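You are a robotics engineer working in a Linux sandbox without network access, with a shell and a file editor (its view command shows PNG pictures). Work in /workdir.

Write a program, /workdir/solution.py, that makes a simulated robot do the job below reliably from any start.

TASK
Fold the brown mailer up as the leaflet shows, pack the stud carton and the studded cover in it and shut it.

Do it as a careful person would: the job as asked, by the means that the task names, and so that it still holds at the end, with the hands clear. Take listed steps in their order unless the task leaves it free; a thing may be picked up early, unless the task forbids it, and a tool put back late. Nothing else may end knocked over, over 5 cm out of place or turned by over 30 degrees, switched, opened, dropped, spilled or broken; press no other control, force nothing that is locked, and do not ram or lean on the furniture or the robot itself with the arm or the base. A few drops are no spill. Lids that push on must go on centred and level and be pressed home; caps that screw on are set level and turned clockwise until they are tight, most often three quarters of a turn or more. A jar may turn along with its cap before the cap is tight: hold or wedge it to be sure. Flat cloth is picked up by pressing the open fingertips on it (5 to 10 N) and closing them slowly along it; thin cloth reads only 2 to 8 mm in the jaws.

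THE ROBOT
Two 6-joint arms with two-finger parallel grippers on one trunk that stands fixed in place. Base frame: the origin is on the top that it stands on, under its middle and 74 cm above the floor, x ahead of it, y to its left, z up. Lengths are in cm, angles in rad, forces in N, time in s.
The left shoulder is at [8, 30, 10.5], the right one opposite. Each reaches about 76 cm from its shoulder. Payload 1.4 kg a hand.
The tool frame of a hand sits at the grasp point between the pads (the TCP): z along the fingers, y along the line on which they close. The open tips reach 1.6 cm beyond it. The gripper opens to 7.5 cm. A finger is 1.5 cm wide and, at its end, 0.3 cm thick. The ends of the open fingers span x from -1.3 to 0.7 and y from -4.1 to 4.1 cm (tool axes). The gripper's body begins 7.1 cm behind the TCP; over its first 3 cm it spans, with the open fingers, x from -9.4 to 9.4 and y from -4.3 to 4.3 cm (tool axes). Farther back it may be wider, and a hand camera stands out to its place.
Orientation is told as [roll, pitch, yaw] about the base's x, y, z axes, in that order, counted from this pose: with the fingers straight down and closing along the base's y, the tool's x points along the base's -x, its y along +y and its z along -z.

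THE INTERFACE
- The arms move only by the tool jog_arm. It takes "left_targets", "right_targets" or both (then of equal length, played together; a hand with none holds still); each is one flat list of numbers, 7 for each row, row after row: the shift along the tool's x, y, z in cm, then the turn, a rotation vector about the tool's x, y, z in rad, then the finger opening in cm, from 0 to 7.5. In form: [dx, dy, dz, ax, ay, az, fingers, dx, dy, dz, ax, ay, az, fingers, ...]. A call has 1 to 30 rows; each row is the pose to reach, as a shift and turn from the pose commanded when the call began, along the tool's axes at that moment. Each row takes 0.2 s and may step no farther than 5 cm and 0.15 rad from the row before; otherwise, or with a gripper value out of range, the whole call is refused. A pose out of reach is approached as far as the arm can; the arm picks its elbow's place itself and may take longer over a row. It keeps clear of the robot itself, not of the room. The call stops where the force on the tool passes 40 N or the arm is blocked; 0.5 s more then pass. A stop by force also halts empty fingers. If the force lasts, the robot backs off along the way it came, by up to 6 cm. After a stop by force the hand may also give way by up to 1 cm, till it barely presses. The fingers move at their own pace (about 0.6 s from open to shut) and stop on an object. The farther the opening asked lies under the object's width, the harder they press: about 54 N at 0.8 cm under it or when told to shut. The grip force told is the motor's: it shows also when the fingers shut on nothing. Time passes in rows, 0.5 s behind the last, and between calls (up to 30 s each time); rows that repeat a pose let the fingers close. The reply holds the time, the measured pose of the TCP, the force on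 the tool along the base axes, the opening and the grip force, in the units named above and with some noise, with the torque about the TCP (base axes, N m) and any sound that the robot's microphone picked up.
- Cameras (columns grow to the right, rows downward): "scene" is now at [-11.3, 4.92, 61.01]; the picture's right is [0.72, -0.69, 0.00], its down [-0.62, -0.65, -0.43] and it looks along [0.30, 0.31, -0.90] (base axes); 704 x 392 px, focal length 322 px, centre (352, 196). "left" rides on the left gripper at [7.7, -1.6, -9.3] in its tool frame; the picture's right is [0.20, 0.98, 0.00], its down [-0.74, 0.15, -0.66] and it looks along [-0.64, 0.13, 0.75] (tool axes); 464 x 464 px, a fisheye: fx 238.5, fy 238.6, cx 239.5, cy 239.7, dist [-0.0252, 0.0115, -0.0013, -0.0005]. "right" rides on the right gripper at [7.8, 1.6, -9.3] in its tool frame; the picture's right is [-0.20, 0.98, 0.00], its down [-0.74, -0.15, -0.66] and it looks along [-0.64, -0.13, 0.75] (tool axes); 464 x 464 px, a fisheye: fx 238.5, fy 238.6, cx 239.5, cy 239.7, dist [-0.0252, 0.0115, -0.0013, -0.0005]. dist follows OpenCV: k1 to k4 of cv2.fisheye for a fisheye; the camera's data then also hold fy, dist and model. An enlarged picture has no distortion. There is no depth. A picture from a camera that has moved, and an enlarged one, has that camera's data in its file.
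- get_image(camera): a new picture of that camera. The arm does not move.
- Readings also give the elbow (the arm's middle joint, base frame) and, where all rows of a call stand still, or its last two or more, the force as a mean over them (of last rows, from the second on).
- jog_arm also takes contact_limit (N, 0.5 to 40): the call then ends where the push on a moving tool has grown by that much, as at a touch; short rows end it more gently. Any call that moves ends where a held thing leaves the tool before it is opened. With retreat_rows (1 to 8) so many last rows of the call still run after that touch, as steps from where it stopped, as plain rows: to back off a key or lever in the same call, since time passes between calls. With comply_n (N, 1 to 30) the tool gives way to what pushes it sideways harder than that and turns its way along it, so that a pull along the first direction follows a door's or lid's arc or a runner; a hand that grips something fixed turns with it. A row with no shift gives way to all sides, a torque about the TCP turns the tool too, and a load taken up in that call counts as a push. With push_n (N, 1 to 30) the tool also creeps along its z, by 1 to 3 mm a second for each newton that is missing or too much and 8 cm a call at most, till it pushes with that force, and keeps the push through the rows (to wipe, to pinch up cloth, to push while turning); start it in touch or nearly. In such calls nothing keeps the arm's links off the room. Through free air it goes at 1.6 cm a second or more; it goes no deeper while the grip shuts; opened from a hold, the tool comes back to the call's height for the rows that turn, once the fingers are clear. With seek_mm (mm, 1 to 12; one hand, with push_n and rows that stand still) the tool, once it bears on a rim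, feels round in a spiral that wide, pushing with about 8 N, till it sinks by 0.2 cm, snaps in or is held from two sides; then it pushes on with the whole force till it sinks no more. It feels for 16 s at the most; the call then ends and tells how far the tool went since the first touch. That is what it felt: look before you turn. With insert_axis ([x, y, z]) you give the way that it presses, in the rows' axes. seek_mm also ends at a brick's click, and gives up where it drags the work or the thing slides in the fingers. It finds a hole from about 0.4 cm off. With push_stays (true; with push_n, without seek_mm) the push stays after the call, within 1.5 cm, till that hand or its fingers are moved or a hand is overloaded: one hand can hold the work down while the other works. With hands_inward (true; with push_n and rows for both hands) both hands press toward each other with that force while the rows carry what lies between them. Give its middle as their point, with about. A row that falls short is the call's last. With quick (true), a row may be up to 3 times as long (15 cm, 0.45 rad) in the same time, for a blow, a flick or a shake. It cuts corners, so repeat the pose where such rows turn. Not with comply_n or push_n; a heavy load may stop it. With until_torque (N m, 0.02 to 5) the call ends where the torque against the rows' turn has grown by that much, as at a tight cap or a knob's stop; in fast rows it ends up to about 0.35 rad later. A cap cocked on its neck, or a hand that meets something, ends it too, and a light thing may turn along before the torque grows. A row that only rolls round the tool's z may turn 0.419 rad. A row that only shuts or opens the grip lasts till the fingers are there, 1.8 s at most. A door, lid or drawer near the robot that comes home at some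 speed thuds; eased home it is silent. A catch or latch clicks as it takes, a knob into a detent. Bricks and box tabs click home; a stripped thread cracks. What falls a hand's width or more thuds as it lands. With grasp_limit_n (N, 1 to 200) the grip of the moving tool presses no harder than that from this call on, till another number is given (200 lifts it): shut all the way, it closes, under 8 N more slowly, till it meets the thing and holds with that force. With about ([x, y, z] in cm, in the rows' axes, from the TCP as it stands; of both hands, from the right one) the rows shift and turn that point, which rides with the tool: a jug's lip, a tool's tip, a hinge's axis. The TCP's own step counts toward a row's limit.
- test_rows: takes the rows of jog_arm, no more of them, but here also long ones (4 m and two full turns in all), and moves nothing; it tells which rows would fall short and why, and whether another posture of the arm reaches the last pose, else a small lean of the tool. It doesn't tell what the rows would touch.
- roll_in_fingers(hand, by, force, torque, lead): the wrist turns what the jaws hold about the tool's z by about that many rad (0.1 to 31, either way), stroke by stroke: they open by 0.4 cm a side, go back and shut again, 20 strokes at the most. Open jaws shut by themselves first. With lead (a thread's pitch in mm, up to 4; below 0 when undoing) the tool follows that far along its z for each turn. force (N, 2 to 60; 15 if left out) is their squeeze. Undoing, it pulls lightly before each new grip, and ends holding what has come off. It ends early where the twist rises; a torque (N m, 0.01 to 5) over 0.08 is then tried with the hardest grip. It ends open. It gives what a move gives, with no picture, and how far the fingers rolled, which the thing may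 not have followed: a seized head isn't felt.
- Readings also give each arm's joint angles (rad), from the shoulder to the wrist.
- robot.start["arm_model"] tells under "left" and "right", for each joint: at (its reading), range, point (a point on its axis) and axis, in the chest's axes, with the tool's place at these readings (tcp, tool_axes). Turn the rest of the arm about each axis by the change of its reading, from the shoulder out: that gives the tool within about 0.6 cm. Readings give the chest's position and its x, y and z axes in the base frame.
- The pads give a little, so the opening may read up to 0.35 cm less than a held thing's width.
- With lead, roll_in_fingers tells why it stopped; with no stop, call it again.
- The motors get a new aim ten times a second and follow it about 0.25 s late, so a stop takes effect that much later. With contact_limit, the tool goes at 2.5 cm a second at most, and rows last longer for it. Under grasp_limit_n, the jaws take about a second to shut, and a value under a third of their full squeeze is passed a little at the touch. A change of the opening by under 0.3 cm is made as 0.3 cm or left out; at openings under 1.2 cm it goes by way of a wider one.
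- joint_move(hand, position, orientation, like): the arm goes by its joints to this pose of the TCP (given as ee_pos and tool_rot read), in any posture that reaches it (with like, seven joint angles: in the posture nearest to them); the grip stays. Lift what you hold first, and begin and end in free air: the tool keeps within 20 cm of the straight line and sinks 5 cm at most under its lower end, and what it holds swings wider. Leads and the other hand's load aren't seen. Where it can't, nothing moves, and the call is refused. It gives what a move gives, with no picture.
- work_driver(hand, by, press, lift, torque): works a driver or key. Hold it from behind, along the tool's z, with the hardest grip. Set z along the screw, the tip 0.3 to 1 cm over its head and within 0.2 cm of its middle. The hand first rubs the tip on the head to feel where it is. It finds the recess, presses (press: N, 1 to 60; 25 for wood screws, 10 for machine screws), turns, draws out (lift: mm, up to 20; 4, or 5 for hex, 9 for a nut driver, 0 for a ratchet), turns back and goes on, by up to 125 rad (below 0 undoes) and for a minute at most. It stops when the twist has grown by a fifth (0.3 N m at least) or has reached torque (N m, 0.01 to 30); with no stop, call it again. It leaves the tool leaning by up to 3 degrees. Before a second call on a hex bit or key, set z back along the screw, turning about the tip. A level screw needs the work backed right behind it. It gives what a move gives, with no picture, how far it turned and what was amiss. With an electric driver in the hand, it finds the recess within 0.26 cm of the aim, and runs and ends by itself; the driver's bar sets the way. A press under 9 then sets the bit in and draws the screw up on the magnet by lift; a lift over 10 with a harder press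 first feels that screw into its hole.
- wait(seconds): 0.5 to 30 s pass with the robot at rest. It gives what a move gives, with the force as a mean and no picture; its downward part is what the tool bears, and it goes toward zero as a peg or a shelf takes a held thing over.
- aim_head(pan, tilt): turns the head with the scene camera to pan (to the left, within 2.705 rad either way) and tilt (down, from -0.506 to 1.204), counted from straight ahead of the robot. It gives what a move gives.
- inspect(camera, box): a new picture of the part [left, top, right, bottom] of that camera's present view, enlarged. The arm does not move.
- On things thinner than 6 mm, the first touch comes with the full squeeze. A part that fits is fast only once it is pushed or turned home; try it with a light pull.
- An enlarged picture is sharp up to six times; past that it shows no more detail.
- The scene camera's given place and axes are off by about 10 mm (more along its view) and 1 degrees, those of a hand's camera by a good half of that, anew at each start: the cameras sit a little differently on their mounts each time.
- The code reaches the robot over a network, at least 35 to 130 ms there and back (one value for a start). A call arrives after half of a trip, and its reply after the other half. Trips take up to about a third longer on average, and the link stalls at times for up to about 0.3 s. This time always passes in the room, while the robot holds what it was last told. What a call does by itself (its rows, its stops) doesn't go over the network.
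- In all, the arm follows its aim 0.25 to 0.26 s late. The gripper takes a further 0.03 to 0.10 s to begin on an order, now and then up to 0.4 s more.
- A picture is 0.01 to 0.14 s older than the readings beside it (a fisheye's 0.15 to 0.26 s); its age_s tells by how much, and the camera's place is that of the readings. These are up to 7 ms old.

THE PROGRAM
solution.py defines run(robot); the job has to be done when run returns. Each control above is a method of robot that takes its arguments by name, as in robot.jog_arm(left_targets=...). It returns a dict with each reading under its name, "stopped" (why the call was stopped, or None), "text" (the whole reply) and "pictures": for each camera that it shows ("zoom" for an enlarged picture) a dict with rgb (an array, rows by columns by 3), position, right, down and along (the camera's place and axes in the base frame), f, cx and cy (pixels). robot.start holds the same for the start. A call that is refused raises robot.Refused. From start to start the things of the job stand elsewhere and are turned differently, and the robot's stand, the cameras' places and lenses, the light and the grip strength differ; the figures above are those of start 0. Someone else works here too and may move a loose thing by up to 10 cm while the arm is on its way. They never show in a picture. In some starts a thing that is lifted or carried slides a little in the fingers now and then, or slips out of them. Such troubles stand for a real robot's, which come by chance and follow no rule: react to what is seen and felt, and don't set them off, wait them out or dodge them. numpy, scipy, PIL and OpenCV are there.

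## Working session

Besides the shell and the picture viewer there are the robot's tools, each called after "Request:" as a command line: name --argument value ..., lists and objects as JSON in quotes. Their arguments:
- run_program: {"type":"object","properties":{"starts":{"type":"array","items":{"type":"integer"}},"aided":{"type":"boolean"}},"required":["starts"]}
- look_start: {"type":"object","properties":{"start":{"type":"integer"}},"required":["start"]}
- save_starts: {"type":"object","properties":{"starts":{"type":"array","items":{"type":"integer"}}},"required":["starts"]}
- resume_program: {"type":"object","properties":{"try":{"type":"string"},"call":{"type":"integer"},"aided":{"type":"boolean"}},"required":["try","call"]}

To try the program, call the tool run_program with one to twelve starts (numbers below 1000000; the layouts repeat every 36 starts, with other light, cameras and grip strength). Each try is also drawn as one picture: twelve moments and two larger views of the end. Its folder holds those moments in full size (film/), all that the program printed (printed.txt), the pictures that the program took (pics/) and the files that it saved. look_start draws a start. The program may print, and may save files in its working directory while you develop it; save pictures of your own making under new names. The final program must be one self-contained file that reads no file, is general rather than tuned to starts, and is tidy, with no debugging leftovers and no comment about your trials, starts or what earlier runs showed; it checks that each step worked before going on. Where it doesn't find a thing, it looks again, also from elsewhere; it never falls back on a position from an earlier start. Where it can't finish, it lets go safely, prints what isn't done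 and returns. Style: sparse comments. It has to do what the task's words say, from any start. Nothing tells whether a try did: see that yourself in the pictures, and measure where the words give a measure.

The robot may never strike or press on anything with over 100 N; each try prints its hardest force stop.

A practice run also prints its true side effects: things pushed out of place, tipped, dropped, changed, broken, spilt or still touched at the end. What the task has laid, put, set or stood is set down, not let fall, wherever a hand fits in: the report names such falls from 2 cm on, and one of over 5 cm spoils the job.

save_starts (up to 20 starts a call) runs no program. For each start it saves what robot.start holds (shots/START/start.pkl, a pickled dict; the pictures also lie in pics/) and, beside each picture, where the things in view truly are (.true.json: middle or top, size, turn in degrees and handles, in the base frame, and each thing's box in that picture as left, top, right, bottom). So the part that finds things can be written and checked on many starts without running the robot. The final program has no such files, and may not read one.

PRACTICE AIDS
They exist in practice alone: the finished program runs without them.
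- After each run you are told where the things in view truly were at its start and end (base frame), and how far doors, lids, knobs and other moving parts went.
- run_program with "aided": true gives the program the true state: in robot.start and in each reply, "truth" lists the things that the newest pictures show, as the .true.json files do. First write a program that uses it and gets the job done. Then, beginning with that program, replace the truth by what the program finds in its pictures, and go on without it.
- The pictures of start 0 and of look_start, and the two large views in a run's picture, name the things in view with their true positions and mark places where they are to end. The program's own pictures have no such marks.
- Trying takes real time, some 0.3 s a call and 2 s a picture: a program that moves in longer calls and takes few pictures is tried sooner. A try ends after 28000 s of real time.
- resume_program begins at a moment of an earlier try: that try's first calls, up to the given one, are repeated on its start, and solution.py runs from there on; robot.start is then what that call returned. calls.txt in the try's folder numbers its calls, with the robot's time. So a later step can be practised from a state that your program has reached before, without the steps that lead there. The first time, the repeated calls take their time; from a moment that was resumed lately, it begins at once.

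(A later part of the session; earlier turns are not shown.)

```bash
cd /workdir; cat src/45_pack.py src/60_lid.py src/70_run.py
```

```text
    def spot_thing(self, name):
        """Looks for a thing with the head camera, where it was last first."""
        spots = [vec(18, 35, 0), vec(20, -25, 0), vec(14, 2, 0), vec(4, 55, 0)]
        if name in self.things:
            spots.insert(0, self.things[name] * [1, 1, 0])
        for spot in spots:
            score, place = find_thing(self.aim(spot), name, (22, 0), (28, 82))
            if score > 0.5:
                score, place = find_thing(self.close_up(vec(*place[:2], 1), 11), name, place, (1, 1))
            self.log(name, score, place, self.miss(name, place))
            expected = name in self.things and norm((place - self.things[name])[:2]) < 2.5
            if score > (0.58 if expected else 0.68):
                self.things[name] = place
                return True
        return False

    def locate_thing(self, name):
        """Finds a thing; the arms, which may hide it, take other postures between the looks."""
        if self.spot_thing(name):
            return
        for x, y, heading in [(26, 46, 20), (32, 22, -10), (14, 60, 60)]:
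            self.swing({arm: (vec(x, y * arm.side, 13), upright(heading * arm.side), OPEN) for arm in self.arms})
            if self.spot_thing(name):
                return self.rest()
        raise Failed(f"the {name} was not found")

    def margin(self, arm, pose):
        """How well a pose keeps from the arm's limits, its own base, the trunk and the leaflet."""
        q, miss = arm.solve(*pose[:2])
        balls = arm.balls(q, OPEN)
        hand, own = balls[:36], np.vstack([balls[36:43], [[*arm.base[:2], 3, 4.5]]])
        return min(4 - 20 * miss, 1 + 10 * np.abs(q - arm.limits).min(),
                   (cdist(hand[:, :3], own[:, :3]) - own[:, 3] - hand[:, 3:]).min() - 1,
                   (norm(balls[:, :2]) - balls[:, 3]).min() - TRUNK_RADIUS - 1,
                   (balls[:, 0] + 7 + 0.3 * balls[:, 2] - balls[:, 3]).min())

    def ease(self, arm, name, place, lean):
        """The least margin of a grip on a thing at this place, its yaw being the hand's heading."""
        hand = arm.balls(arm.solve(*over(place, lean, 0)[:2])[0], OPEN)[:36]
        gaps = [(cdist(hand[:, :3], footprint(other, at)) - hand[:, 3:]).min() + 1
                for other, at in self.things.items() if other != name]
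        return min(gaps + [self.margin(arm, over(place, lean, z)) for z in (0, 6)])

    def grips_on(self, name, arms, leans):
        """The ways to grip a thing, the best first: margin, arm, turn against the thing's yaw, and lean."""
        ways = [(self.ease(arm, name, self.things[name] + flip * UP, lean), arm, flip, lean)
                for arm in arms for flip in (0, 180) for lean in leans]
        return sorted(ways, key=lambda way: 0.01 * abs(way[3]) - min(way[0], 3 if way[1] is self.left else 0.2))

    def pick(self, arm, name, flip, lean):
        """Takes a thing after a last look from the hand, and returns where; None if it is not there."""
        place = self.things[name] + [0, 0, flip]
        self.swing({arm: over(place, lean, 6)})
        self.call("wait", seconds=0.5)
        view = self.picture(arm.name)
        score, seen = find_thing(view, name, place, (4, 4))
        self.log("hand", name, score, seen, self.miss(name, seen)); self.save(view)
        along, across, twist = (seen - place) @ rz(place[2])
        if score < 0.6 or abs(along) > 1.8 or abs(across) > 1.5 or abs(wrap(twist, 180)) > 10:
            return None
        place = place + rz(place[2]) @ vec(0.3 * along, 0.8 * across, 0.5 * wrap(twist, 180))
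        self.trace(arm, [over(place, lean, 4), over(place, lean, 2.8), over(place, lean, 0.1, step=0.6)], 1)
        self.go({arm: [self.shifted(arm, 0, 0)]}, hold=3, grasp_limit_n=25)
        self.rep(arm)
        return place

    def holds(self, arm, name):
        return abs(self.gap(arm) - THINGS[name][1]) < 0.7

    def haul(self, arm, name, lean, begin, end):
        """Carries a thing low over the table, on an arc round the arm's base."""
        def polar(place):
            out = place[:2] - arm.base[:2]
            return norm(out), bearing(out), wrap(place[2] - bearing(out))

        def arc(bulge):
            stations = np.linspace(polar(begin), polar(end), 8) + np.outer(sin(np.linspace(0, 180, 8)), (bulge, 0, 0))
            return [arm.base + [r * cos(angle), r * sin(angle), angle + roll] for r, angle, roll in stations]

        def safety(place):
            return min(2, self.margin(arm, over(place, lean, 2)), *(1 + 0.3 * (self.table - place[:2])))

        places = max(map(arc, (0, -3, 3, -6, 6, -9, 9)), key=lambda way: min(map(safety, way[1:-1])))
        others = [at[:2] for other, at in self.things.items() if other != name]
        z = 3.3 if cdist(np.array(places)[:, :2], others).min() < 10 else 1.7
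        self.go({arm: [over(place, lean, z, 0, 2.5) for place in places]}, loaded=True)

    def set_down(self, arm, name, place, lean, floor=0.0):
        self.trace(arm, [over(place, lean, floor + 1.2, 0), over(place, lean, floor - 0.2, 0, TOUCH)], 1, loaded=True)
        self.rep(arm)
        opening = THINGS[name][1] + 1.2
        self.go({arm: [self.shifted(arm, 0, opening)]}, hold=2)
        self.go({arm: [over(place, lean, 3, opening), over(place, lean, 9, opening)]}, grasp_limit_n=200)

    def readiness(self, name, place, lean=PACKING_LEAN):
        """How well the left hand can take a thing from this place."""
        return max(self.ease(self.left, name, place + flip * UP, lean) for flip in (0, 180))

    def free_place(self, arm, name, lean, least_y):
        """Where this grip can leave a thing for the left hand to take: beyond least_y, or between the arms."""
        handy, then = (vec(30, least_y + 12), PACKING_LEAN) if arm is self.left else (vec(22, 3), 0)
        spots = np.mgrid[9:min(33, self.table[0] - 3):1.5, handy[1] - 9:self.table[1] - 2:1.5].reshape(2, -1).T
        present = self.things.pop(name)
        best = 0, None
        for spot in sorted(spots, key=lambda spot: norm(spot - handy))[:200]:
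            for place in (vec(*spot, yaw) for yaw in range(-180, 180, 15)):
                points = footprint(name, place)
                if points[:, 1].min() > handy[1] - 11.5 and self.clearance(points).min() > 2:
                    if (ease := self.ease(arm, name, place, lean)) > max(0.7, best[0]):
                        best = max(best, (min(ease, max(0.1, self.readiness(name, place, then))), place), key=lambda b: b[0])
            if best[0] > 1:
                break
        self.things[name] = present
        return best[1]

    def shift(self, name, least_y):
        """Moves a thing toward the left side, as far as one hand can."""
        for margin, arm, flip, lean in self.grips_on(name, self.arms, LEANS)[:8]:
            goal = self.free_place(arm, name, lean, least_y) if margin > -1.5 else None
            if goal is not None:
                self.log("park", name, arm.name, margin, flip, lean, goal)
                return self.transfer(arm, name, flip, lean, goal)
        raise Failed(f"there is no way to move the {name}")

    def park(self, name):
        """Gets a thing out of the area where the box is folded."""
        for _ in range(8):
            if footprint(name, self.things[name])[:, 1].min() > WORK_WIDTH:
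                return
            self.shift(name, WORK_WIDTH)
            self.locate_thing(name)
        raise Failed(f"the {name} could not be moved aside")

    def transfer(self, arm, name, flip, lean, goal, gate=None):
        """Moves a thing to the goal, from the gate on over the box's wall. Ends at rest, whatever came of it."""
        try:
            place = self.pick(arm, name, flip, lean)
            if place is None or not self.holds(arm, name):
                raise Lost
            self.haul(arm, name, lean, place, goal if gate is None else gate)
            if gate is not None:
                self.go({arm: [over(gate, lean, 8.3, 0, 2.5), over(goal, lean, 8.3, 0, 2.5)]}, loaded=True)
            self.set_down(arm, name, goal, lean, 0 if gate is None else THICK)
            self.things[name] = goal
        except Lost:
            self.log("LOST")
            self.go({arm: [self.shifted(arm, 0, 6.6), self.shifted(arm, max(0, 9 - arm.pose()[0][2]) * UP, 6.6)]},
                    grasp_limit_n=200)
        if gate is not None and norm((arm.pose()[0] - self.box)[:2]) < 16:
            self.go({arm: [over(gate, lean, 9, arm.opening, 2.5)]})
        self.rest(arm)

    def packed(self, name):
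        corners = (footprint(name, self.things[name]) - self.box) @ rz(self.box[2])
        return np.all(np.abs(corners[:, :2]) < (5.7, 9.2))

    def pack(self, name, y):
        for _ in range(8):
            self.lay(self.right, vec(28, -4, 0), 4)
            self.locate_thing(name)
            if self.packed(name):
                return
            margin, _, flip, _ = self.grips_on(name, [self.left], [PACKING_LEAN])[0]
            if margin < 0.2 and norm((self.things[name] - self.box)[:2]) > 12:
                self.shift(name, 14)
                continue
            goal, gate = (placed((0.3, side, 0), self.box) + self.box[2] * UP for side in (y, 18.5))
            self.transfer(self.left, name, flip, PACKING_LEAN, goal, gate)
        raise Failed(f"the {name} could not be packed")

    def fold_flap(self, hand):
        """Takes the upright flap by its end and turns it forward."""
        def at(angle, opening=0.0, y=6.8, step=1.0):
            R, t = panel_frames((0, 0, 0), {"back": 90, "flap": angle})["flap"]
            return self.on(hand, R @ vec(27.3, y, THICK / 2) + t, ry(-angle) @ upright(-90, 90, 90), opening, step)

        self.bring(self.other(hand), LID_PLACE * [1, hand.side, hand.side])
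        begin = self.folds.get("flap", 0)
        self.approach({hand: at(begin, 6, 13)})
        self.go({hand: [at(begin, 6), at(begin, step=0.6)]}, hold=2)
        self.tip(hand, 0, "clasped")
        self.check_grip(hand)
        self.trace(hand, [at(angle) for angle in (25, 50, 75, 95, 112) if angle > begin], 1.5)
        self.call("wait", seconds=5)
        self.tip(hand, 0, "turned"); self.snap(half=18)
        self.go({hand: [at(95), at(75), at(70, 3.5), at(70, 3.5, 14, 2)]})
        self.folds["flap"] = 65
        self.rest(hand)

    def fold_wing(self, hand):
        """Sweeps a wing forward with one finger and pinches it against the lid, so that it springs back square."""
        def at(angle, opening, out=0.0, step=1.0):
            folds = {"back": 90, "lid": max(0, 10 * sin(1.7 * angle)), ("wing", 1): angle}
            R, t = panel_frames((0, 0, 0), folds)["wing", 1]
            return self.on(hand, R @ vec(17.8, 13.7 + out, -0.15) + t, upright(-90, 83, 90), opening, step, -1)

        self.bring(self.other(hand), LID_PLACE * [1, hand.side, hand.side])
        self.approach({hand: at(-28, 2, 4)})
        self.go({hand: [at(angle, np.clip(2 + angle / 20, 2, 6)) for angle in np.linspace(-28, 110, 8)]})
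        self.tip(hand, -1, "poked")
        self.trace(hand, [at(110, 5), at(130, 3.7, step=0.5), at(150, 2.4, step=0.3), at(150, 2.3)], 1.5)
        self.call("wait", seconds=6)
        self.tip(hand, -1, "pinched")
        self.go({hand: [self.on(hand, (3.2, y, 11.8), upright(-90, 83, 90), OPEN) for y in (7, 13)]})
        self.folds["wing", hand.side] = 90
        self.rest(hand)

    def shut_lid(self, hand):
        """Lowers the lid with one finger while the other keeps the flap bent in, and presses it home."""
        def at(lid, flap, on_lid, on_flap, up=0.0, step=0.7):
            frames = panel_frames((0, 0, 0), {"back": 90, "lid": lid, "flap": flap})
            a, b = (frames[name][0] @ vec(24.26 + x, 1, -0.1) + frames[name][1]
                    for name, x in (("lid", -on_lid), ("flap", on_flap)))
            axes = ry(-bearing((a - b)[::2])) @ upright(-90, 35, 90)
            return self.on(hand, (a + b) / 2 + up * UP, axes, norm(a - b), step)

        def astride(x, z, opening, step=1.0):
            return self.on(hand, (x, 1, z), upright(-90, 35, 90), opening, step, 1)

        self.lay(self.other(hand), LID_PLACE, 3)
        self.approach({hand: astride(7.4, 23, 4.5)})
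        self.go({hand: [astride(7.4, 17.3, 4.7)]})
        self.tip(hand, 1, "poke")
        self.trace(hand, [at(12, 118, 3, 4.3), at(28, 125, 4.8, 4.6), at(42, 130, 5.6, 4.7), at(53, 130, 5.6, 4.7),
                          at(62, 130, 5.6, 4.5), at(69, 123, 5.5, 3.8), at(76, 106, 5, 2.2)], 1.5)
        self.snap(half=16)
        self.go({hand: [astride(-0.5, 8, 7), astride(-1, 6.3, 7, TOUCH)]})
        self.call("wait", seconds=4)
        self.tip(hand, 1, "pressed")
        self.go({hand: [astride(-1, 15, 7, 2)]})
        self.folds.update(lid=60, flap=65)
        self.rest(hand)

    def press_lid(self, hand):
        def at(z, step=1.5):
            return self.on(hand, (-3.8, 0, z), upright(-40, 15, 140), 0, step)

        self.approach({hand: at(11.5)})
        self.go({hand: [at(8), at(4.9, TOUCH)]})
        self.call("wait", seconds=5)
        self.tip(hand, 0, "home")
        self.go({hand: [at(11.5)]})
        self.rest(hand)

    def stand_back(self):
        """Opens the jaws and backs both hands away, one that holds the box last."""
        for arm in sorted(self.arms, key=lambda arm: arm in self.grips):
            if arm in self.grips:
                with suppress(Failed):
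                    self.go({arm: [self.holding(arm, step=0.3)]})
                    self.let_go(arm)
            self.grips.pop(arm, None)
            p, R = self.where(arm)
            if norm(p - self.rest_pose(arm)[0]) > 3:
                opening = max(self.gap(arm) + 1, 3)
                with suppress(Failed):
                    self.go({arm: [(p, R, opening), (p - 6 * R[:, 2] + UP, R, opening)]}, grasp_limit_n=200)
                self.rest(arm)

    def fold(self, what, step, hand, creases=None, slack=0):
        """Repeats a step until it has worked.

        Where creases are named, the head camera has to see them within `slack` degrees of these angles.
        """
        self.unfinished, creases = what, creases or {}
        for _ in range(4):
            self.mark("begin " + what)
            guesses = [{name: angle + share * (self.folds.get(name, 0) - angle) for name, angle in creases.items()}
                       for share in ((0, 0.5, 1) if creases else (0,))]
            try:
                step(hand)
                went_through = True
            except Failed:
                self.log("FAILED", traceback.format_exc()[-400:])
                self.stand_back()
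                guesses.reverse()
                went_through = False
            self.look(*guesses)
            if went_through and all(self.folds[name] > angle - slack for name, angle in creases.items()):
                return
        raise Failed("it did not stay folded")

    def prepare(self):
        """Measures the robot and the table, clears the work area and lays the blank square in it."""
        self.rest()
        self.measure(5)
        for name in THINGS:
            self.locate_thing(name)
        reach = max(30, *(place[1] + 2.5 for place in self.things.values()))
        self.table = vec(self.feel_edge(0, 32, 54, range(-32, 33, 4)),
                         reach if reach > 42 else self.feel_edge(1, reach, 44, range(22, 31, 2)))
        self.mark(f"table {self.table}")
        for name in sorted(THINGS, key=lambda name: -self.things[name][1]):
            self.park(name)
        self.look()
        self.mark("parked")
        self.square_blank(WORK_PLACE)
        self.measure(7)

    def fold_tray(self):
        self.fold("raising the front wall", self.raise_front, self.right, {"front": 72}, 22)
        self.fold("creasing the front wall", self.crease_front, self.right)
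        self.fold("raising the back wall", self.raise_back, self.left, {"back": 80}, 14)
        for hand in (self.right, self.left):
            self.fold(f"folding the {hand.name} ears", self.fold_ears, hand, {("back ear", hand.side): 78}, 30)
        for hand in (self.left, self.right):
            walls = {("outer", hand.side): 50, ("top", hand.side): 25}
            self.fold(f"raising the {hand.name} side wall", self.raise_side, hand, walls, 28)
        for hand in (self.right, self.left):
            self.fold(f"rolling the {hand.name} side wall", self.roll_side, hand)

    def fill(self):
        for name, y in (("carton", -3.9), ("cover", 3.9)):
            self.unfinished = f"packing the {name}"
            self.mark("begin " + self.unfinished)
            self.pack(name, y)

    def shut(self):
        self.fold("folding the right wing", self.fold_wing, self.right, {("wing", -1): 90}, 20)
        self.fold("folding the tuck flap", self.fold_flap, self.left, {"flap": 63}, 18)
        self.fold("folding the left wing", self.fold_wing, self.left, {("wing", 1): 90}, 20)
        self.fold("tucking the lid in", self.shut_lid, self.left, {"lid": 84, "flap": 95}, 12)
        self.fold("pressing the lid home", self.press_lid, self.left, {"lid": 91}, 6)


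def run(robot):
    job = Job(robot)
    try:
        job.prepare()
        job.fold_tray()
        job.fill()
        job.shut()
        print("The mailer is folded, packed and shut.")
    except (Failed, robot.Refused) as failure:
        print(f"Not done: {job.unfinished} and all that follows ({failure}).")
        with suppress(Failed, robot.Refused):
            job.stand_back()
```

```bash
cd /workdir; cat dev/h.py dev/s_all.py dev/ed.py dev/lg.sh dev/last.sh; cat solution.py
```

```text
import sys,glob,pickle,hashlib,os,time,traceback,importlib
sys.path.insert(0,'/workdir/dev')
_src=''.join(open(f).read() for f in sorted(glob.glob('/workdir/src/*.py')))
if not os.path.exists('/workdir/dev/sol.py') or open('/workdir/dev/sol.py').read()!=_src:
    open(f'/workdir/dev/sol.{os.getpid()}','w').write(_src); os.replace(f'/workdir/dev/sol.{os.getpid()}','/workdir/dev/sol.py')
sys.dont_write_bytecode=True; importlib.invalidate_caches()
import sol
from sol import *
np.set_printoptions(precision=2,suppress=True,linewidth=200)
SH={'front wall':'FW','back wall':'BW','left front ear':'lFE','right front ear':'rFE','left back ear':'lBE','right back ear':'rBE','left outer wall':'lOW','right outer wall':'rOW','left wall top':'lWT','right wall top':'rWT','left inner wall':'lIW','right inner wall':'rIW','lid':'LID','left lid wing':'lWG','right lid wing':'rWG','tuck flap':'FLAP','brown mailer':'box'}
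PN={'FW':'front','BW':'back','LID':'lid','FLAP':'flap',**{c+a:(b,g) for c,g in(('l',1),('r',-1)) for a,b in dict(FE='front ear',BE='back ear',OW='outer',WT='top',IW='inner',WG='wing').items()}}
def key(r): return hashlib.md5(repr([r['time'],list(r['left_joint angles']),list(r['right_joint angles'])]).encode()).hexdigest()[:12]
def _gs(s):
    return {k:v for k,v in s.__dict__.items() if not (isinstance(v,np.ndarray) and v.size>5000)}
View.__getstate__=_gs
class Dev(Job):
    def __init__(s,robot,state=None):
        if 'arm_model' in robot.start and robot.start['time']<0.5:
            super().__init__(robot); s.n=0; s.T={}; s.truth(robot.start)
        else:
            f=f'/workdir/states/{key(robot.start)}.pkl'
            if state or not os.path.exists(f):
                st=os.getcwd().split('start')[-1]
                c=[(abs(float(g.split('_')[-1][:-4])-robot.start['time']),-os.path.getmtime(g),g) for g in glob.glob(f'/workdir/states/s{st}_*.pkl')]
                f=min(c)[2]; print('nearest state',f,robot.start['time'])
            s.__dict__.update(pickle.load(open(f,'rb'))); s.robot=robot; s.last=robot.start
            for k in ('folds','things','grips'): s.__dict__.setdefault(k,{})
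            s.__dict__.setdefault('clicks',0); s.__dict__.setdefault('locked',[]); s.overview.rgb=np.zeros((392,704,3),np.uint8)
            for a in s.arms: a.easy=np.clip(a.limits, [-1.3, -0.6, 0.8, -1.3, 0.5, -2], [1.3, 1.3, 2.8, 1.5, 2.6, 2])
    def truth(s,r):
        for t in r.get('truth') or []:
            n=t['name'].replace('brown mailer ',''); s.T[SH.get(n,n)]=t
    def call(s,c,**a):
        s.n+=1; r=super().call(c,**a); s.truth(r)
        s.watch(c)
        if r['stopped']: print(f'   [{s.n}] STOP',r['stopped'])
        elif c=='jog_arm':
            x=[l for l in r['text'].split('\n') if l and not l.startswith(('left_','right_','time','chest','head','left joint','right joint','stops so','hardest'))]
            if x and x!=getattr(s,'_x',None): print(f'   [{s.n}] TXT',str(x)[:400])
            s._x=x
        return r
    def watch(s,c):
        now={n:s.titem(n) for n in THINGS}; now['box']=s.tbox() if 'box' in s.T else None; was=s.__dict__.get('was',{})
        for n,p in now.items():
            if p is not None and was.get(n) is not None and norm((p-was[n])[:2])>1.5 and min(s.where(a)[0][2] for a in s.arms)>4.5 and s.__dict__.get('wasz',0)>4.5: print(f'   [{s.n}] MOVED',n,was[n],p)
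        s.was=now; s.wasz=min(s.where(a)[0][2] for a in s.arms)
    def cheat(s):
        s.box=s.tbox(); s.folds={v:s.T[k]['now'] for k,v in PN.items() if k in s.T}
    def look(s,*g):
        b0,f0=s.box.copy(),dict(s.folds); t=time.process_time(); m=super().look(*g); v,c=s.__dict__.pop('seen')
        tf={n:s.T[k]['now'] for k,n in PN.items() if k in s.T}; e=s.box-s.tbox(); e[2]=wrap(e[2])
        im=v.rgb.copy(); cv2.drawContours(im,cv2.findContours(np.uint8(silhouette(v,s.box,s.folds)),1,1)[0],-1,(0,255,0)); s.save(im,'L')
        pickle.dump(dict(data=dict(rgb=v.rgb,position=v.p,right=v.R[:,0],down=v.R[:,1],along=v.R[:,2],f=v.f[0],cx=v.centre[0],cy=v.centre[1]),clear=c>0,b0=b0,f0=f0,g=g,tb=s.tbox(),tf=tf),open(f'look{s.n:03d}.pkl','wb'))
        NP={n:k for k,n in PN.items()}
        s.log('LOOK %.3f'%m,'err',e,'moved',s.box-b0,' '.join(f'{NP[n]}={a:.0f}/{tf.get(n,0):.0f}' for n,a in s.folds.items() if a!=f0.get(n)),'%.1fs'%(time.process_time()-t)); s.keep()
        if getattr(s,'help',0) and (norm(e[:2])>1.2 or abs(e[2])>4): s.cheat(); print('   CHEAT')
        return m
    def play(s,rows,*a,**k):
        n=max(map(len,rows.values())); c=t=o=99
        for i in range(n):
            L,R=[x.balls(*rows[x][min(i,len(rows[x])-1)]) if x in rows else x.balls() for x in s.arms]
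            c=min(c,(cdist(L[:,:3],R[:,:3])-L[:,3:]-R[:,3]).min()); B=np.vstack([L,R]); t=min(t,(np.hypot(np.maximum(norm(B[:,:2])-4.8,0),np.maximum(B[:,2]-12,0))-B[:,3]).min())
            for b in (L,R): H=np.vstack([b[:36],b[-7:]]); o=min(o,(cdist(H[:,:3],b[36:43,:3])-b[36:43,3]-H[:,3:]).min())
        if c<2 or t<0 or o<2.5: print(f'   [{s.n+1}] TIGHT arms {c:.1f} trunk {t:.1f} own {o:.1f}')
        return super().play(rows,*a,**k)
    def go(s,w,*a,**k):
        super().go(w,*a,**k)
        if getattr(s,'verbose',0): s.tip(list(w)[0],s.verbose if s.verbose!=2 else 0,'.')
    def swing(s,g):
        super().swing(g)
        for a in g:
            d=s.where(a)[0]-a.pose()[0]
            if norm(d)>.6: print(f'   [{s.n}] SAG {a.name[0]}',d,np.degrees(a.angles(s.last)-a.q))
    def log(s,*a): print(f'[{s.n}]',*a)
    def keep(s):
        if 'start' not in os.getcwd(): return
        d={k:v for k,v in s.__dict__.items() if k not in('robot','last','snap','verbose')}
        f=f'/workdir/states/{key(s.last)}.pkl'; pickle.dump(d,open(f,'wb'))
        g=f"/workdir/states/s{os.getcwd().split('start')[-1]}_{s.last['time']}.pkl"
        if os.path.lexists(g): os.remove(g)
        os.symlink(f,g)
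    def mark(s,tag): s.show('MARK '+tag+' t=%.0f'%s.last['time'])
    def titem(s,n):
        t=s.T.get({'carton':'stud carton','cover':'studded cover'}[n]); return t and vec(*t['centre'][:2],t['yaw'])
    def miss(s,n,p):
        t=s.titem(n); return '' if t is None else 'err %.1f %.1f %.0f'%(*(p-t)[:2],wrap(p[2]-t[2],180))
    def tbox(s):
        m=s.T['box']; return vec(*m['centre'][:2],wrap(m['yaw']+90))
    def show(s,tag=''):
        s.keep()
        if 'box' not in s.T: return s.log(tag)
        m=s.T['box']
        s.log(tag,'box',s.tbox(),f"tilt {m['tilt']}" if m.get('tilt') else '',' '.join(f"{k}={s.T[k]['now']:.0f}" for k in SH.values() if k in s.T and abs(s.T[k].get('now',0))>=1.5))
    def rep(s,a):
        p,R=s.where(a); c,C=a.pose()
        print(f'     {a.name[0]} p',p,'dp',p-c,'dR',np.degrees(turn_of(R@C.T)).round(1),'F',s.last[a.name+'_ft_force'],'op',s.gap(a))
    def tip(s,a,f=0,tag=''):
        p,R=s.where(a); t=(p+a.side*f*R[:,1]*s.gap(a)/2-[*s.box[:2],0])@rz(s.box[2])*[1,a.side,1]
        s.show(f"{tag} tip {t} F{s.last[a.name+'_ft_force']} op {s.gap(a)}")
    def snap(s,P=None,half=14,tag=None):
        if not hasattr(s,'cam') or s.cam[0]!=list(s.last['head pan, tilt']): s.cam=list(s.last['head pan, tilt']),s.picture()
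        v=s.cam[1]; P=placed((0,0,3),s.box) if P is None else np.array(P,float)
        q=v.project(P); k=v.f[0]/((P-v.p)@v.R[:,2])*half
        z=s.picture(box=[max(0,q[0]-k*1.5),max(0,q[1]-k),min(704,q[0]+k*1.5),min(392,q[1]+k)]); s.save(z,tag); return z
    def save(s,v,tag=None):
        cv2.imwrite(f'v{s.n:03d}{tag or ""}.png',(v.rgb if isinstance(v,View) else v)[...,::-1])
def dev(f):
    def run(robot):
        sys.stdout=open('log.txt','w',buffering=1); j=Dev(robot)
        try: f(j)
        except Exception: print(traceback.format_exc()[-900:])
    return run
import sys; sys.path.insert(0,'/workdir/dev')
from h import *
def main(j):
    j.snap=lambda *a,**k:None
    j.prepare(); j.mark(f'{len(j.sightings)} {j.res[42:].std():.2f}')
    j.fold_tray(); j.fill(); j.shut(); j.mark('done')
run=dev(main)
import re,glob
def F(k): return glob.glob(f'/workdir/src/{k}*.py')[0] if k[0].isdigit() else '/workdir/'+k
def sub(k,a,b,n=1):
    f=F(k); s=open(f).read(); assert a in s,(f,a); open(f,'w').write(s.replace(a,b) if n==0 else s.replace(a,b,n))
def put(text,after=None):
    """replaces (or adds after another) each def in text"""
    ind=re.match(r' *',text.lstrip('\n'))[0]
    for part in re.split(rf'\n+(?={ind}def )','\n'+text.strip('\n'))[1:]:
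        name=re.search(r'def (\w+)',part)[1]
        for nm in (name,after):
            hit=[(f,m) for f in sorted(glob.glob('/workdir/src/*.py')) for m in [re.search(rf'^{ind}def {nm}\(.*\n(\n*{ind} +.*\n)*',open(f).read(),re.M)] if m]
            if hit:
                f,m=hit[0]; s=m.string
                open(f,'w').write(s[:m.start()]+part+'\n'+s[m.end():] if nm==name else s[:m.end()]+'\n'*(1 if ind else 2)+part+'\n'+s[m.end():]); break
        else: raise Exception(name)
        after=name
def drop(name,ind='    '):
    for f in glob.glob('/workdir/src/*.py'):
        s=open(f).read(); m=re.search(rf'\n+{ind}def {name}\(.*\n(\n*{ind} +.*\n)*',s)
        if m: open(f,'w').write(s[:m.start()]+'\n'+s[m.end():]); return
    raise Exception(name)
# lg.sh run from count
sed -n "/^\[$2\]/,\$p" /workdir/runs/$1/log.txt | grep -a '^ *\[\|^sol' | grep -av '^\[[0-9]*\]     \[\|MARK begin\|(65\|(90\|(115\|(132\|Traceback' | sed 's/  */ /g; s/moved \[[^]]*\]//; s/ r[FB]E=7.//g;s/\[ /[/g' | head -$3 | cut -c1-${4:-175}
cd /workdir; n=$(ls runs | sort -V | tail -1 | cut -d_ -f1)
for d in runs/${n}_*; do echo "== $d"; tail -n ${T:-70} $d/log.txt | sed "s/  */ /g; s/ [lr][FB]E=\(7.\|90\)//g" | cut -c1-260; done
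f=$(ls runs/${n}_*/v*.png 2>/dev/null); [ -n "$f" ] && python3 dev/mont.py viz/a.png ${1:-3} ${2:-0.6} $f; true
import sys; sys.path.insert(0,'/workdir/dev')
from h import *
def main(j):
    self=j; j.snap=lambda *a,**k:None
    for hand in (self.left, self.right):
        walls = {("outer", hand.side): 50, ("top", hand.side): 25}
        self.fold(f"raising the {hand.name} side wall", self.raise_side, hand, walls, 28)
    for hand in (self.right, self.left):
        j.mark('roll'); self.roll_side(hand); j.look()
    j.fill(); j.mark('filled')
run=dev(main)
```

```bash
cd /workdir; cat src/20_vision.py src/25_fit.py src/30_things.py; ls runs | tail -15
```

```text
class View:
    """A picture with its camera; the columns of R are right, down and along."""

    def __init__(self, data, camera, reply):
        self.camera, self.reply = camera, reply
        self.rgb = np.asarray(data["rgb"])
        self.told = np.array(data["position"]), turn(turn_of(np.c_[data["right"], data["down"], data["along"]]))
        self.p, self.R = self.told
        self.f = vec(data["f"], data.get("fy", data["f"]))
        self.centre = vec(data["cx"], data["cy"])
        self.dist = np.array(data["dist"]) if data.get("model") == "fisheye" else None
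        colour = self.rgb.astype(np.float32) + 4
        self.light = colour.mean(2)
        warmth = np.log(colour[..., 0] / colour[..., 2])
        grey = (self.light > 70) & (self.light < 245) & (np.abs(warmth) < 0.25)
        self.warmth = warmth - (np.median(warmth[grey]) if grey.sum() > 500 else 0)
        self.card = np.clip(self.warmth / 0.4, 0, 1) * np.clip((self.light - 40) / 60, 0, 1)

    def project(self, points, nudge=np.zeros(6)):
        local = (points - self.p - nudge[:3]) @ turn(nudge[3:]) @ self.R
        if self.dist is None:
            scale = 1 / np.maximum(local[..., 2], 1e-3)
        else:
            radius = norm(local[..., :2])
            angle = np.arctan2(radius, local[..., 2])
            scale = angle * np.polyval(np.r_[self.dist[::-1], 1], angle ** 2) / np.maximum(radius, 1e-9)
        return self.centre + self.f * local[..., :2] * scale[..., None]

    def sees(self, pixels, margin=1):
        return np.all((pixels > margin) & (pixels < np.array(self.rgb.shape[1::-1]) - margin), -1)

    def clear_of(self, balls):
        """The pixels that show neither these spheres nor what stands behind the robot."""
        columns, rows = np.meshgrid(*map(np.arange, self.rgb.shape[1::-1]))
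        rays = np.dstack([(np.dstack([columns, rows]) - self.centre) / self.f, np.ones(rows.shape)]) @ self.R.T
        clear = np.float32(self.p[0] - rays[..., 0] * self.p[2] / rays[..., 2] > -6)
        for ball, pixel in zip(balls, self.project(balls[:, :3])):
            offset = ball[:3] - self.p
            size = self.f[0] * (ball[3] + 0.7) * norm(offset) / max(offset @ self.R[:, 2], 10) ** 2
            cv2.circle(clear, np.int32(np.clip(pixel, -9999, 9999)), int(size), 0, -1)
        return clear


def sample(image, pixels):
    grid = np.clip(pixels - 0.5, -9, 9999).astype(np.float32)
    return cv2.remap(image, grid[..., 0], grid[..., 1], cv2.INTER_LINEAR)


# Half of the blank's outline: X from the floor's middle toward the lid, Y sideways.
OUTLINE = np.array([
    (-12.28, 1.05), (-12.28, 10.52), (-12.05, 10.52), (-11.8, 13.74), (-10.46, 16.24), (-6.88, 16.24),
    (-6.48, 15.85), (-6.24, 16.0), (-6.24, 16.94), (-5.9, 16.94), (-5.67, 23.5), (-4.5, 23.5), (-4.3, 23.8),
    (-2.3, 23.8), (-2.1, 23.5), (2.1, 23.5), (2.3, 23.8), (4.3, 23.8), (4.5, 23.5), (5.67, 23.5), (5.9, 16.94),
    (6.24, 16.94), (6.24, 16.0), (6.48, 15.85), (6.88, 16.24), (10.46, 16.24), (11.8, 13.74), (12.0, 10.7),
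    (12.4, 10.6), (12.75, 10.67), (13.35, 11.8), (14.25, 12.7), (15.9, 13.85), (17.65, 14.85), (21.8, 14.85),
    (23.62, 9.7), (24.26, 9.7), (24.4, 9.22), (27.5, 9.22), (28.6, 8.93), (29.4, 8.12), (29.7, 7.0), (29.7, 0)])
BLANK = np.vstack([OUTLINE, OUTLINE[::-1] * [1, -1]])


def rim_points(polygon, spacing=0.6):
    """Points along the longer sides of a clockwise polygon, with their outward normals."""
    points, normals = [], []
    for a, b in zip(polygon, polygon[1:]):
        count, along = int(norm(b - a) / spacing), unit(b - a)
        points += [a + (b - a) * (i + 0.5) / count for i in range(count)]
        normals += [(-along[1], along[0])] * count
    return np.array(points), np.array(normals)


def find_blank(views):
    """Rough place of the flat blank by matching its shape in a plan view, and the match's quality."""
    xs, ys = np.arange(-40, 90.0), np.arange(-95, 95.0)
    ground = np.dstack([*np.meshgrid(xs, ys), np.full((len(ys), len(xs)), THICK)])
    votes = np.zeros(ground.shape[:2], np.float32)
    for view in views:
        pixels = view.project(ground)
        votes += (sample(view.light, pixels) > 70) * np.sign(sample(view.card, pixels) - 0.5)
    votes = np.clip(votes, -0.5, 1)
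    best = 0, 0, None
    for yaw in range(0, 360, 3):
        shape = np.zeros((71, 71), np.uint8)
        corners = placed(lifted(BLANK), (35, 35, yaw))[:, :2]
        cv2.fillPoly(shape, [np.int32(corners * 16)], 1, shift=4)
        pattern = 2 * np.float32(shape) - cv2.dilate(shape, np.ones((7, 7), np.uint8))
        _, score, _, (i, j) = cv2.minMaxLoc(cv2.matchTemplate(votes, pattern / int(shape.sum()), cv2.TM_CCORR))
        if score > best[0]:
            visible = (votes[j:j + 71, i:i + 71][shape > 0] != 0).mean()
            best = score, score / max(visible, 0.6), vec(xs[i + 35], ys[j + 35], yaw)
    return best[1:]


def card_edges(view, points, normals, nudge, reach):
    """Where the card ends in the picture, searched across each given piece of its edge."""
    pixels = view.project(points, nudge)
    along = unit(view.project(points + 0.05 * np.cross(normals, UP), nudge) - pixels)
    across = along[:, ::-1] * [1, -1]
    across *= np.sign(((view.project(points + 0.05 * normals, nudge) - pixels) * across).sum(1))[:, None]
    steps = np.arange(-reach - 3, reach + 3.01, 0.5)
    lines = pixels[:, None] + steps[:, None] * across[:, None]
    drop = cv2.filter2D(sample(view.card, lines), -1, np.float32([[1, 1, 1, 1, 0, -1, -1, -1, -1]]) / 4)[:, 6:-6]
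    steps = steps[6:-6]
    score = drop * (sample(view.light, lines)[:, 12:] > 65) * (1 - 0.3 * np.abs(steps) / reach)
    rows, i = np.arange(len(points)), score.argmax(1)
    good = (score[rows, i] > 0.45) & (i > 0) & (i < len(steps) - 1)
    i = np.clip(i, 1, len(steps) - 2)
    a, b, c = drop[rows, i - 1], drop[rows, i], drop[rows, i + 1]
    offset = steps[i] + 0.5 * np.clip(0.5 * (a - c) / np.minimum(a - 2 * b + c, -1e-6), -1, 1)
    return pixels + offset[:, None] * across, across, good


def sight_blank(view, place, reaches=(30, 20, 10, 5, 3, 3)):
    """The camera's pose in the flat blank's frame, with a weight matrix; None if it shows too little."""
    points, normals = rim_points(BLANK)
    points, normals = placed(lifted(points, THICK), place), lifted(normals) @ rz(place[2]).T
    points[:, 2] -= 0.6 * THICK * (((view.p - points) * normals).sum(1) > 0)
    nudge = np.zeros(6)
    for reach in reaches:
        found, across, good = card_edges(view, points, normals, nudge, reach)
        if good.sum() < 60:
            return None

        def misses(x):
            return np.r_[((view.project(points[good], x) - found[good]) * across[good]).sum(1),
                         x * np.repeat([0.1, 1], 3) * reach]

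        fit = least_squares(misses, nudge, loss="cauchy", f_scale=max(0.5, reach / 6))
        nudge = fit.x
    if np.median(np.abs(fit.fun)) > 0.5:
        return None
    back = rz(-place[2])
    spread = np.linalg.inv(fit.jac.T @ fit.jac) + np.diag(np.repeat([0.04, 0.0015], 3) ** 2)
    weight = np.linalg.inv(np.linalg.cholesky(spread)) @ np.kron(np.eye(2), back.T)
    return back @ (view.p + nudge[:3] - vec(*place[:2], 0)), back @ turn(nudge[3:]) @ view.R, weight




def silhouette(view, place, folds):
    """The pixels that the box covers in a view."""
    image, frames = np.zeros(view.light.shape, np.uint8), panel_frames(place, folds)
    for name, (*_, outline) in PANELS.items():
        R, t = frames[name]
        pixels = view.project(np.vstack([lifted(outline), lifted(outline, THICK)]) @ R.T + t) - 0.5
        cv2.fillConvexPoly(image, cv2.convexHull(np.int32(16 * pixels)), 1, shift=4)
    return np.float32(image)


def card_area(view):
    seen = np.uint8(cv2.blur(view.warmth, (3, 3)) > 0.28)
    return cv2.drawContours(seen, cv2.findContours(seen, cv2.RETR_EXTERNAL, cv2.CHAIN_APPROX_SIMPLE)[0], -1, 1, -1)


def fit_box(view, clear, place, folds, loose):
    """Fits the box's place and its loose creases {name: spread in degrees} to the card in the clear pixels.

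    Returns the share of the box's area that stays unexplained, the place and the folds.
    """
    scale, firmness = np.r_[1, 1, 3, [4] * len(loose)], np.r_[0.02, 0.02, 0.02, 4 / vec(*loose.values())]

    def state(x):
        x = x * scale
        return place + x[:3], {**folds, **{name: folds.get(name, 0) + turned for name, turned in zip(loose, x[3:])}}

    def misses(x, blur):
        image = (silhouette(view, *state(x)) - seen) * clear
        return cv2.GaussianBlur(cv2.resize(image, None, fx=0.25, fy=0.25, interpolation=cv2.INTER_AREA), (0, 0), blur).ravel()

    seen, x = card_area(view), np.zeros(len(scale))
    for blur in np.repeat([8, 4, 2, 1], 4):
        miss = misses(x, blur)
        J = np.array([misses(x + step, blur) - misses(x - step, blur) for step in 0.1 * blur * np.eye(len(x))]) / (0.2 * blur)
        x -= np.clip(np.linalg.solve(J @ J.T + np.diag(firmness ** 2 + 0.5), J @ miss + firmness ** 2 * x), -3, 3)
    return np.abs(misses(x, 1)).mean() / silhouette(view, *state(x)).mean(), *state(x)


THINGS = {"carton": vec(8.5, 5.0, 2.0), "cover": vec(7.8, 5.4, 1.7)}


def footprint(name, place):
    """Points all over a thing's top."""
    return placed(THINGS[name] * [(x, y, 1) for x in np.linspace(-0.5, 0.5, 5) for y in (-0.5, 0, 0.5)], place)


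def thing_pattern(name, yaw, cell):
    """Plan of a thing's marks (the carton's blue rim, the cover's dark studs) and of the area that counts."""
    ticks = cell * np.arange(-int(5.2 / cell), int(5.2 / cell) + 1)
    spots = np.dstack(np.meshgrid(ticks, ticks)) @ rz(yaw)[:2, :2]

    def depth(middle, half):
        return (half - np.abs(spots - middle)).min(2)

    if name == "carton":
        marks, area = -depth(0, (3.78, 2.05)), depth(0, (4.25, 2.5))
    else:
        marks = np.max([depth(stud, 0.92) for stud in [(0, 1.25), (2.5, -1.25), (-2.5, -1.25)]], 0)
        area = depth(0, (3.65, 2.45))
    return np.float32(np.clip(0.5 + marks / (cell + 0.15), 0, 1)), np.float32(area > 0)


def find_thing(view, name, middle, reach):
    """The best match for a thing within `reach` (x, y) of `middle`: its quality and place."""
    blue = np.clip(-view.warmth, 0, 0.8) * np.clip(view.rgb[..., 2] / np.float32(50), 0, 1)
    marks = blue if name == "carton" else -view.light / 90
    place, turns = vec(*middle[:2], 0), np.arange(0, 180 if name == "carton" else 360, 8)
    for cell in (0.3, 0.08):
        xs, ys = (np.arange(m - r - 5.2, m + r + 5.2, cell) for m, r in zip(place, reach))
        pixels = view.project(np.dstack([*np.meshgrid(xs, ys), np.full((len(ys), len(xs)), THINGS[name][2])]))
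        grain = np.random.default_rng(0).normal(0, 0.06, pixels.shape[:2])  # keeps faint texture from matching
        plan = np.float32(sample(marks, pixels) + grain * np.where(view.sees(pixels), 1, 10))
        score = 0
        for yaw in place[2] + turns:
            pattern, area = thing_pattern(name, yaw, cell)
            _, best, _, (i, j) = cv2.minMaxLoc(cv2.matchTemplate(plan, pattern, cv2.TM_CCOEFF_NORMED, mask=area))
            if best > score:
                score, place = best, vec(xs[i + len(area) // 2], ys[j + len(area) // 2], yaw)
        reach, turns = (0.6, 0.6), np.arange(-7, 8)
    return score, place
064_start6
064_start9
065_start4
066_start4
067_start4
068_start4
069_start4
070_start4
071_start4
072_start4
073_start4
074_start4
075_start4
076_start4
077_start4
```

```bash
cd /workdir; sed 's/  */ /g; s/moved \[[^]]*\]//; s/\[ /[/g' runs/077_start4/log.txt | cut -c1-260 | tail -75
```

```text
nearest state /workdir/states/s4_536.6.pkl 536.6
[267] MARK begin raising the left side wall t=537 box [27.9 -7.4 -10. ] FW=88 BW=71 lFE=77 rFE=71 lBE=75 rBE=75
[269] LOOK 0.012 err [0.17 -0.02 0.76]  FW=90/88 BW=72/71 0.3s
 [273] TIGHT arms 22.4 trunk 10.7 own 2.5
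[273] under tip [-0.91 19.93 3.92] F[3.4, 3.2, -1.8] op 0.0 box [26.3 -6.7 -8. ] FW=81 BW=71 lFE=76 rFE=71 lBE=75 rBE=75 lOW=24 lWT=9 lIW=8
 [274] TIGHT arms 19.1 trunk 10.7 own 2.5
 [275] TIGHT arms 15.4 trunk 10.7 own 2.5
 [276] TIGHT arms 12.3 trunk 10.7 own 2.5
 [277] TIGHT arms 9.9 trunk 9.0 own 2.5
[277] up tip [-0.61 11.78 4.59] F[0.7, 4.3, 2.2] op 5.98 box [26.5 -6.9 -9. ] FW=81 BW=71 lFE=109 rFE=71 lBE=99 rBE=75 lOW=93 lWT=29 lIW=12
[281] LOOK 0.011 err [0.19 0.01 0.93]  FW=90/89 BW=72/71 lOW=44/49 lWT=22/13 0.8s
[281] MARK begin raising the right side wall t=562 box [26.3 -6.6 -8. ] FW=89 BW=71 lFE=86 rFE=71 lBE=75 rBE=74 lOW=49 lWT=13
[284] LOOK 0.017 err [0.16 0.07 0.75]  FW=90/84 BW=72/71 0.2s
[286] LOOK 0.010 err [0.15 0.14 0.79]  FW=90/84 BW=72/71 0.2s
[287] held tip [-6.12 6.55 3.09] F[-0.6, 2.5, -0.3] op 0.23 box [26.6 -6.3 -7. ] FW=90 BW=71 lFE=87 rFE=71 lBE=75 rBE=74 lOW=47 lWT=13
[289] LOOK 0.011 err [0.2 0.22 0.12]  FW=90/89 BW=71/71 0.2s
[293] under tip [-0.88 20.01 3.77] F[3.6, -1.8, 0.1] op 0.0 box [27.2 7. 8. ] tilt 1 FW=82 BW=71 lFE=80 rFE=71 lBE=75 rBE=74 lOW=47 rOW=19 lWT=13 rWT=9 rIW=8
[297] up tip [-0.74 11.97 4.41] F[2.2, -3.9, 2.6] op 5.99 box [27.4 7.6 10. ] FW=82 BW=71 lFE=79 rFE=108 lBE=75 rBE=98 lOW=47 rOW=93 lWT=13 rWT=24 rIW=12
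[301] LOOK 0.010 err [0.15 0.22 -0.06]  FW=90/89 BW=71/70 rOW=43/48 rWT=21/10 0.8s
[301] MARK roll t=606 box [27.3 7.2 9. ] FW=89 BW=70 lFE=86 rFE=86 lBE=75 rBE=75 lOW=46 rOW=48 lWT=13 rWT=10
[303] LOOK 0.011 err [0.12 0.24 0.18]  FW=90/89 BW=71/70 0.2s
[307] up tip [-0.49 11.61 4.61] F[2.4, -2.8, 3.1] op 5.99 box [27. 7.2 9. ] FW=89 BW=70 lFE=86 rFE=90 lBE=75 rBE=95 lOW=46 rOW=90 lWT=13 rWT=36 rIW=12
[308] caged tip [-0.14 11.01 5.09] F[-0.6, -5.2, 0.3] op 5.69 box [27. 7.2 9. ] FW=89 BW=70 lFE=86 rFE=90 lBE=75 rBE=99 lOW=46 rOW=90 lWT=13 rWT=52 rIW=19
[313] backed tip [-0.08 10.1 4.45] F[-0.6, -2.6, -0.1] op 4.7 box [26.5 7.7 12. ] FW=88 BW=84 lFE=86 rFE=90 lBE=80 rBE=90 lOW=45 rOW=90 lWT=13 rWT=79 rIW=38
[314] squeezed tip [-0.02 9.7 2.47] F[0.7, 2.2, 4.8] op 0.86 box [26.7 8.3 10. ] tilt 2 FW=88 BW=86 lFE=86 rFE=90 lBE=82 rBE=90 lOW=44 rOW=90 lWT=13 rWT=68 rIW=112
[317] light 7.6 tip [-1.01 10.62 3.61] F[-0.4, -0.2, -0.2] op 0.94 box [25.9 6.7 11. ] FW=88 BW=89 lFE=86 rFE=90 lBE=84 rBE=90 lOW=43 rOW=90 lWT=13 rWT=72 rIW=108
[318] slid 0 tip [-0.03 10.31 1.67] F[-4.3, -2.0, 12.0] op 0.97 box [26. 7. 12.] FW=88 BW=88 lFE=86 rFE=90 lBE=84 rBE=90 lOW=43 rOW=90 lWT=13 rWT=76 rIW=104
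[322] light 4.7 tip [-0.72 10.34 3.94] F[-0.1, -0.6, 0.2] op 0.95 box [25.4 6.9 10. ] FW=88 BW=88 lFE=86 rFE=90 lBE=84 rBE=90 lOW=43 rOW=90 lWT=13 rWT=76 rIW=104
[323] slid 0 tip [0.03 10.23 1.03] F[-1.6, -0.5, 7.3] op 0.95 box [25.4 6.9 10. ] FW=88 BW=87 lFE=86 rFE=90 lBE=84 rBE=90 lOW=43 rOW=90 lWT=13 rWT=78 rIW=102
[327] light 31.3 tip [-0.68 10.37 3.96] F[-0.7, -0.7, -0.6] op 0.88 box [24.9 6.7 9. ] FW=88 BW=87 lFE=86 rFE=90 lBE=83 rBE=90 lOW=43 rOW=90 lWT=13 rWT=77 rIW=103
[328] slid 0 tip [0.56 9.66 3.44] F[-7.0, -3.4, 21.4] op 0.9 box [25.6 7.5 11. ] tilt 1 FW=88 BW=88 lFE=86 rFE=90 lBE=85 rBE=90 lOW=43 rOW=90 lWT=13 rWT=77 rIW=103
[332] light 26.8 tip [-0.97 10.34 3.73] F[-1.0, -0.5, -0.1] op 0.92 box [25.3 6.9 10. ] FW=88 BW=89 lFE=86 rFE=90 lBE=86 rBE=90 lOW=43 rOW=90 lWT=13 rWT=77 rIW=104
[333] slid 0 tip [0.17 9.71 3.31] F[-8.0, -4.3, 21.7] op 0.92 box [25.9 7.6 13. ] tilt 1 FW=88 BW=90 lFE=86 rFE=90 lBE=86 rBE=90 lOW=43 rOW=90 lWT=13 rWT=77 rIW=104
[337] light 23.4 tip [-1.03 10.41 3.81] F[0.1, -1.5, 0.7] op 0.94 box [25.7 6.9 12. ] FW=88 BW=91 lFE=86 rFE=90 lBE=88 rBE=90 lOW=43 rOW=90 lWT=13 rWT=77 rIW=103
[338] slid 0 tip [0.24 9.53 3.34] F[-8.4, -3.2, 21.2] op 0.95 box [26.3 7.8 14. ] tilt 1 FW=88 BW=91 lFE=86 rFE=90 lBE=88 rBE=90 lOW=43 rOW=90 lWT=13 rWT=76 rIW=104
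[342] light 9.4 tip [-1.04 10.22 3.78] F[-0.7, -0.5, -0.9] op 1.06 box [25.8 7.1 14. ] FW=88 BW=91 lFE=86 rFE=90 lBE=88 rBE=90 lOW=43 rOW=90 lWT=13 rWT=78 rIW=103
[343] slid 0 tip [-0.12 9.99 1.61] F[-3.8, -1.8, 11.5] op 1.04 box [25.8 7.2 14. ] FW=88 BW=91 lFE=86 rFE=90 lBE=88 rBE=90 lOW=43 rOW=90 lWT=13 rWT=80 rIW=100
[347] light 23.2 tip [-1.17 10.3 3.84] F[-0.6, -0.4, -0.4] op 0.94 box [25.2 6.9 12. ] FW=88 BW=91 lFE=86 rFE=90 lBE=88 rBE=90 lOW=43 rOW=90 lWT=13 rWT=79 rIW=101
[348] slid 0 tip [0.05 9.65 3.2 ] F[-7.9, -4.6, 22.4] op 0.95 box [25.8 7.7 14. ] tilt 1 FW=88 BW=91 lFE=86 rFE=90 lBE=88 rBE=90 lOW=43 rOW=90 lWT=13 rWT=79 rIW=102
 [351] TXT ['heard: click, click']
[352] light 9.1 tip [-1.04 10.4 3.86] F[-0.3, 0.1, -0.7] op 1.06 box [25.2 6.8 14. ] FW=88 BW=91 lFE=86 rFE=90 lBE=88 rBE=90 lOW=43 rOW=90 lWT=13 rWT=80 rIW=101
[353] slid 2 tip [-0.13 10.18 1.5 ] F[-3.5, -2.2, 10.2] op 1.04 box [25.2 6.9 14. ] FW=88 BW=91 lFE=86 rFE=90 lBE=88 rBE=90 lOW=43 rOW=90 lWT=13 rWT=80 rIW=100
[358] held clicks 2 tip [-0.87 10.2 2.64] F[-0.1, -0.2, 0.5] op 0.86 box [25.4 6.9 9. ] FW=87 BW=91 lFE=83 rFE=90 lBE=88 rBE=90 lOW=43 rOW=90 lWT=13 rWT=79 rIW=101
[359] LOOK 0.034 err [-0.12 0.47 -0.03]  FW=90/87 BW=92/91 0.2s
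[359] MARK roll t=732 box [25.4 6.9 9. ] FW=87 BW=91 lFE=83 rFE=90 lBE=88 rBE=90 lOW=43 rOW=90 lWT=13 rWT=79 rIW=101
[361] LOOK 0.030 err [0.19 0.39 0.09]  FW=90/87 BW=92/91 0.3s
[365] up tip [-0.9 11.67 4.16] F[1.7, 2.7, 1.8] op 5.99 box [27.3 -8. -9. ] FW=87 BW=91 lFE=88 rFE=90 lBE=89 rBE=90 lOW=73 rOW=90 lWT=11 rWT=79 rIW=101
[366] caged tip [-0.94 11.39 4.18] F[-1.0, 3.8, -1.7] op 5.71 box [27.3 -8. -9. ] FW=87 BW=91 lFE=88 rFE=90 lBE=89 rBE=90 lOW=75 rOW=90 lWT=13 rWT=79 rIW=101
[369] backed tip [-0.45 10.76 4.37] F[-2.2, 4.3, 1.7] op 4.64 box [27.8 -11.8 -8. ] FW=88 BW=91 lFE=86 rFE=90 lBE=88 rBE=90 lOW=56 rOW=90 lWT=19 rWT=78 lIW=5 rIW=101
[370] squeezed tip [0.84 8.14 4.54] F[-2.8, -0.7, 9.9] op 0.4 box [28.4 -13.8 -9. ] FW=88 BW=91 lFE=86 rFE=90 lBE=88 rBE=90 lOW=56 rOW=90 lWT=32 rWT=78 lIW=-3 rIW=101
Traceback (most recent call last):
 File "/workdir/dev/h.py", line 110, in run
 try: f(j)
 ~^^^
 File "solution.py", line 9, in main
 j.mark('roll'); self.roll_side(hand); j.look()
 ~~~~~~~~~~~~~~^^^^^^
 File "/workdir/dev/sol.py", line 1285, in roll_side
 raise Lost("the inner wall was not caught")
sol.Lost: the inner wall was not caught
```

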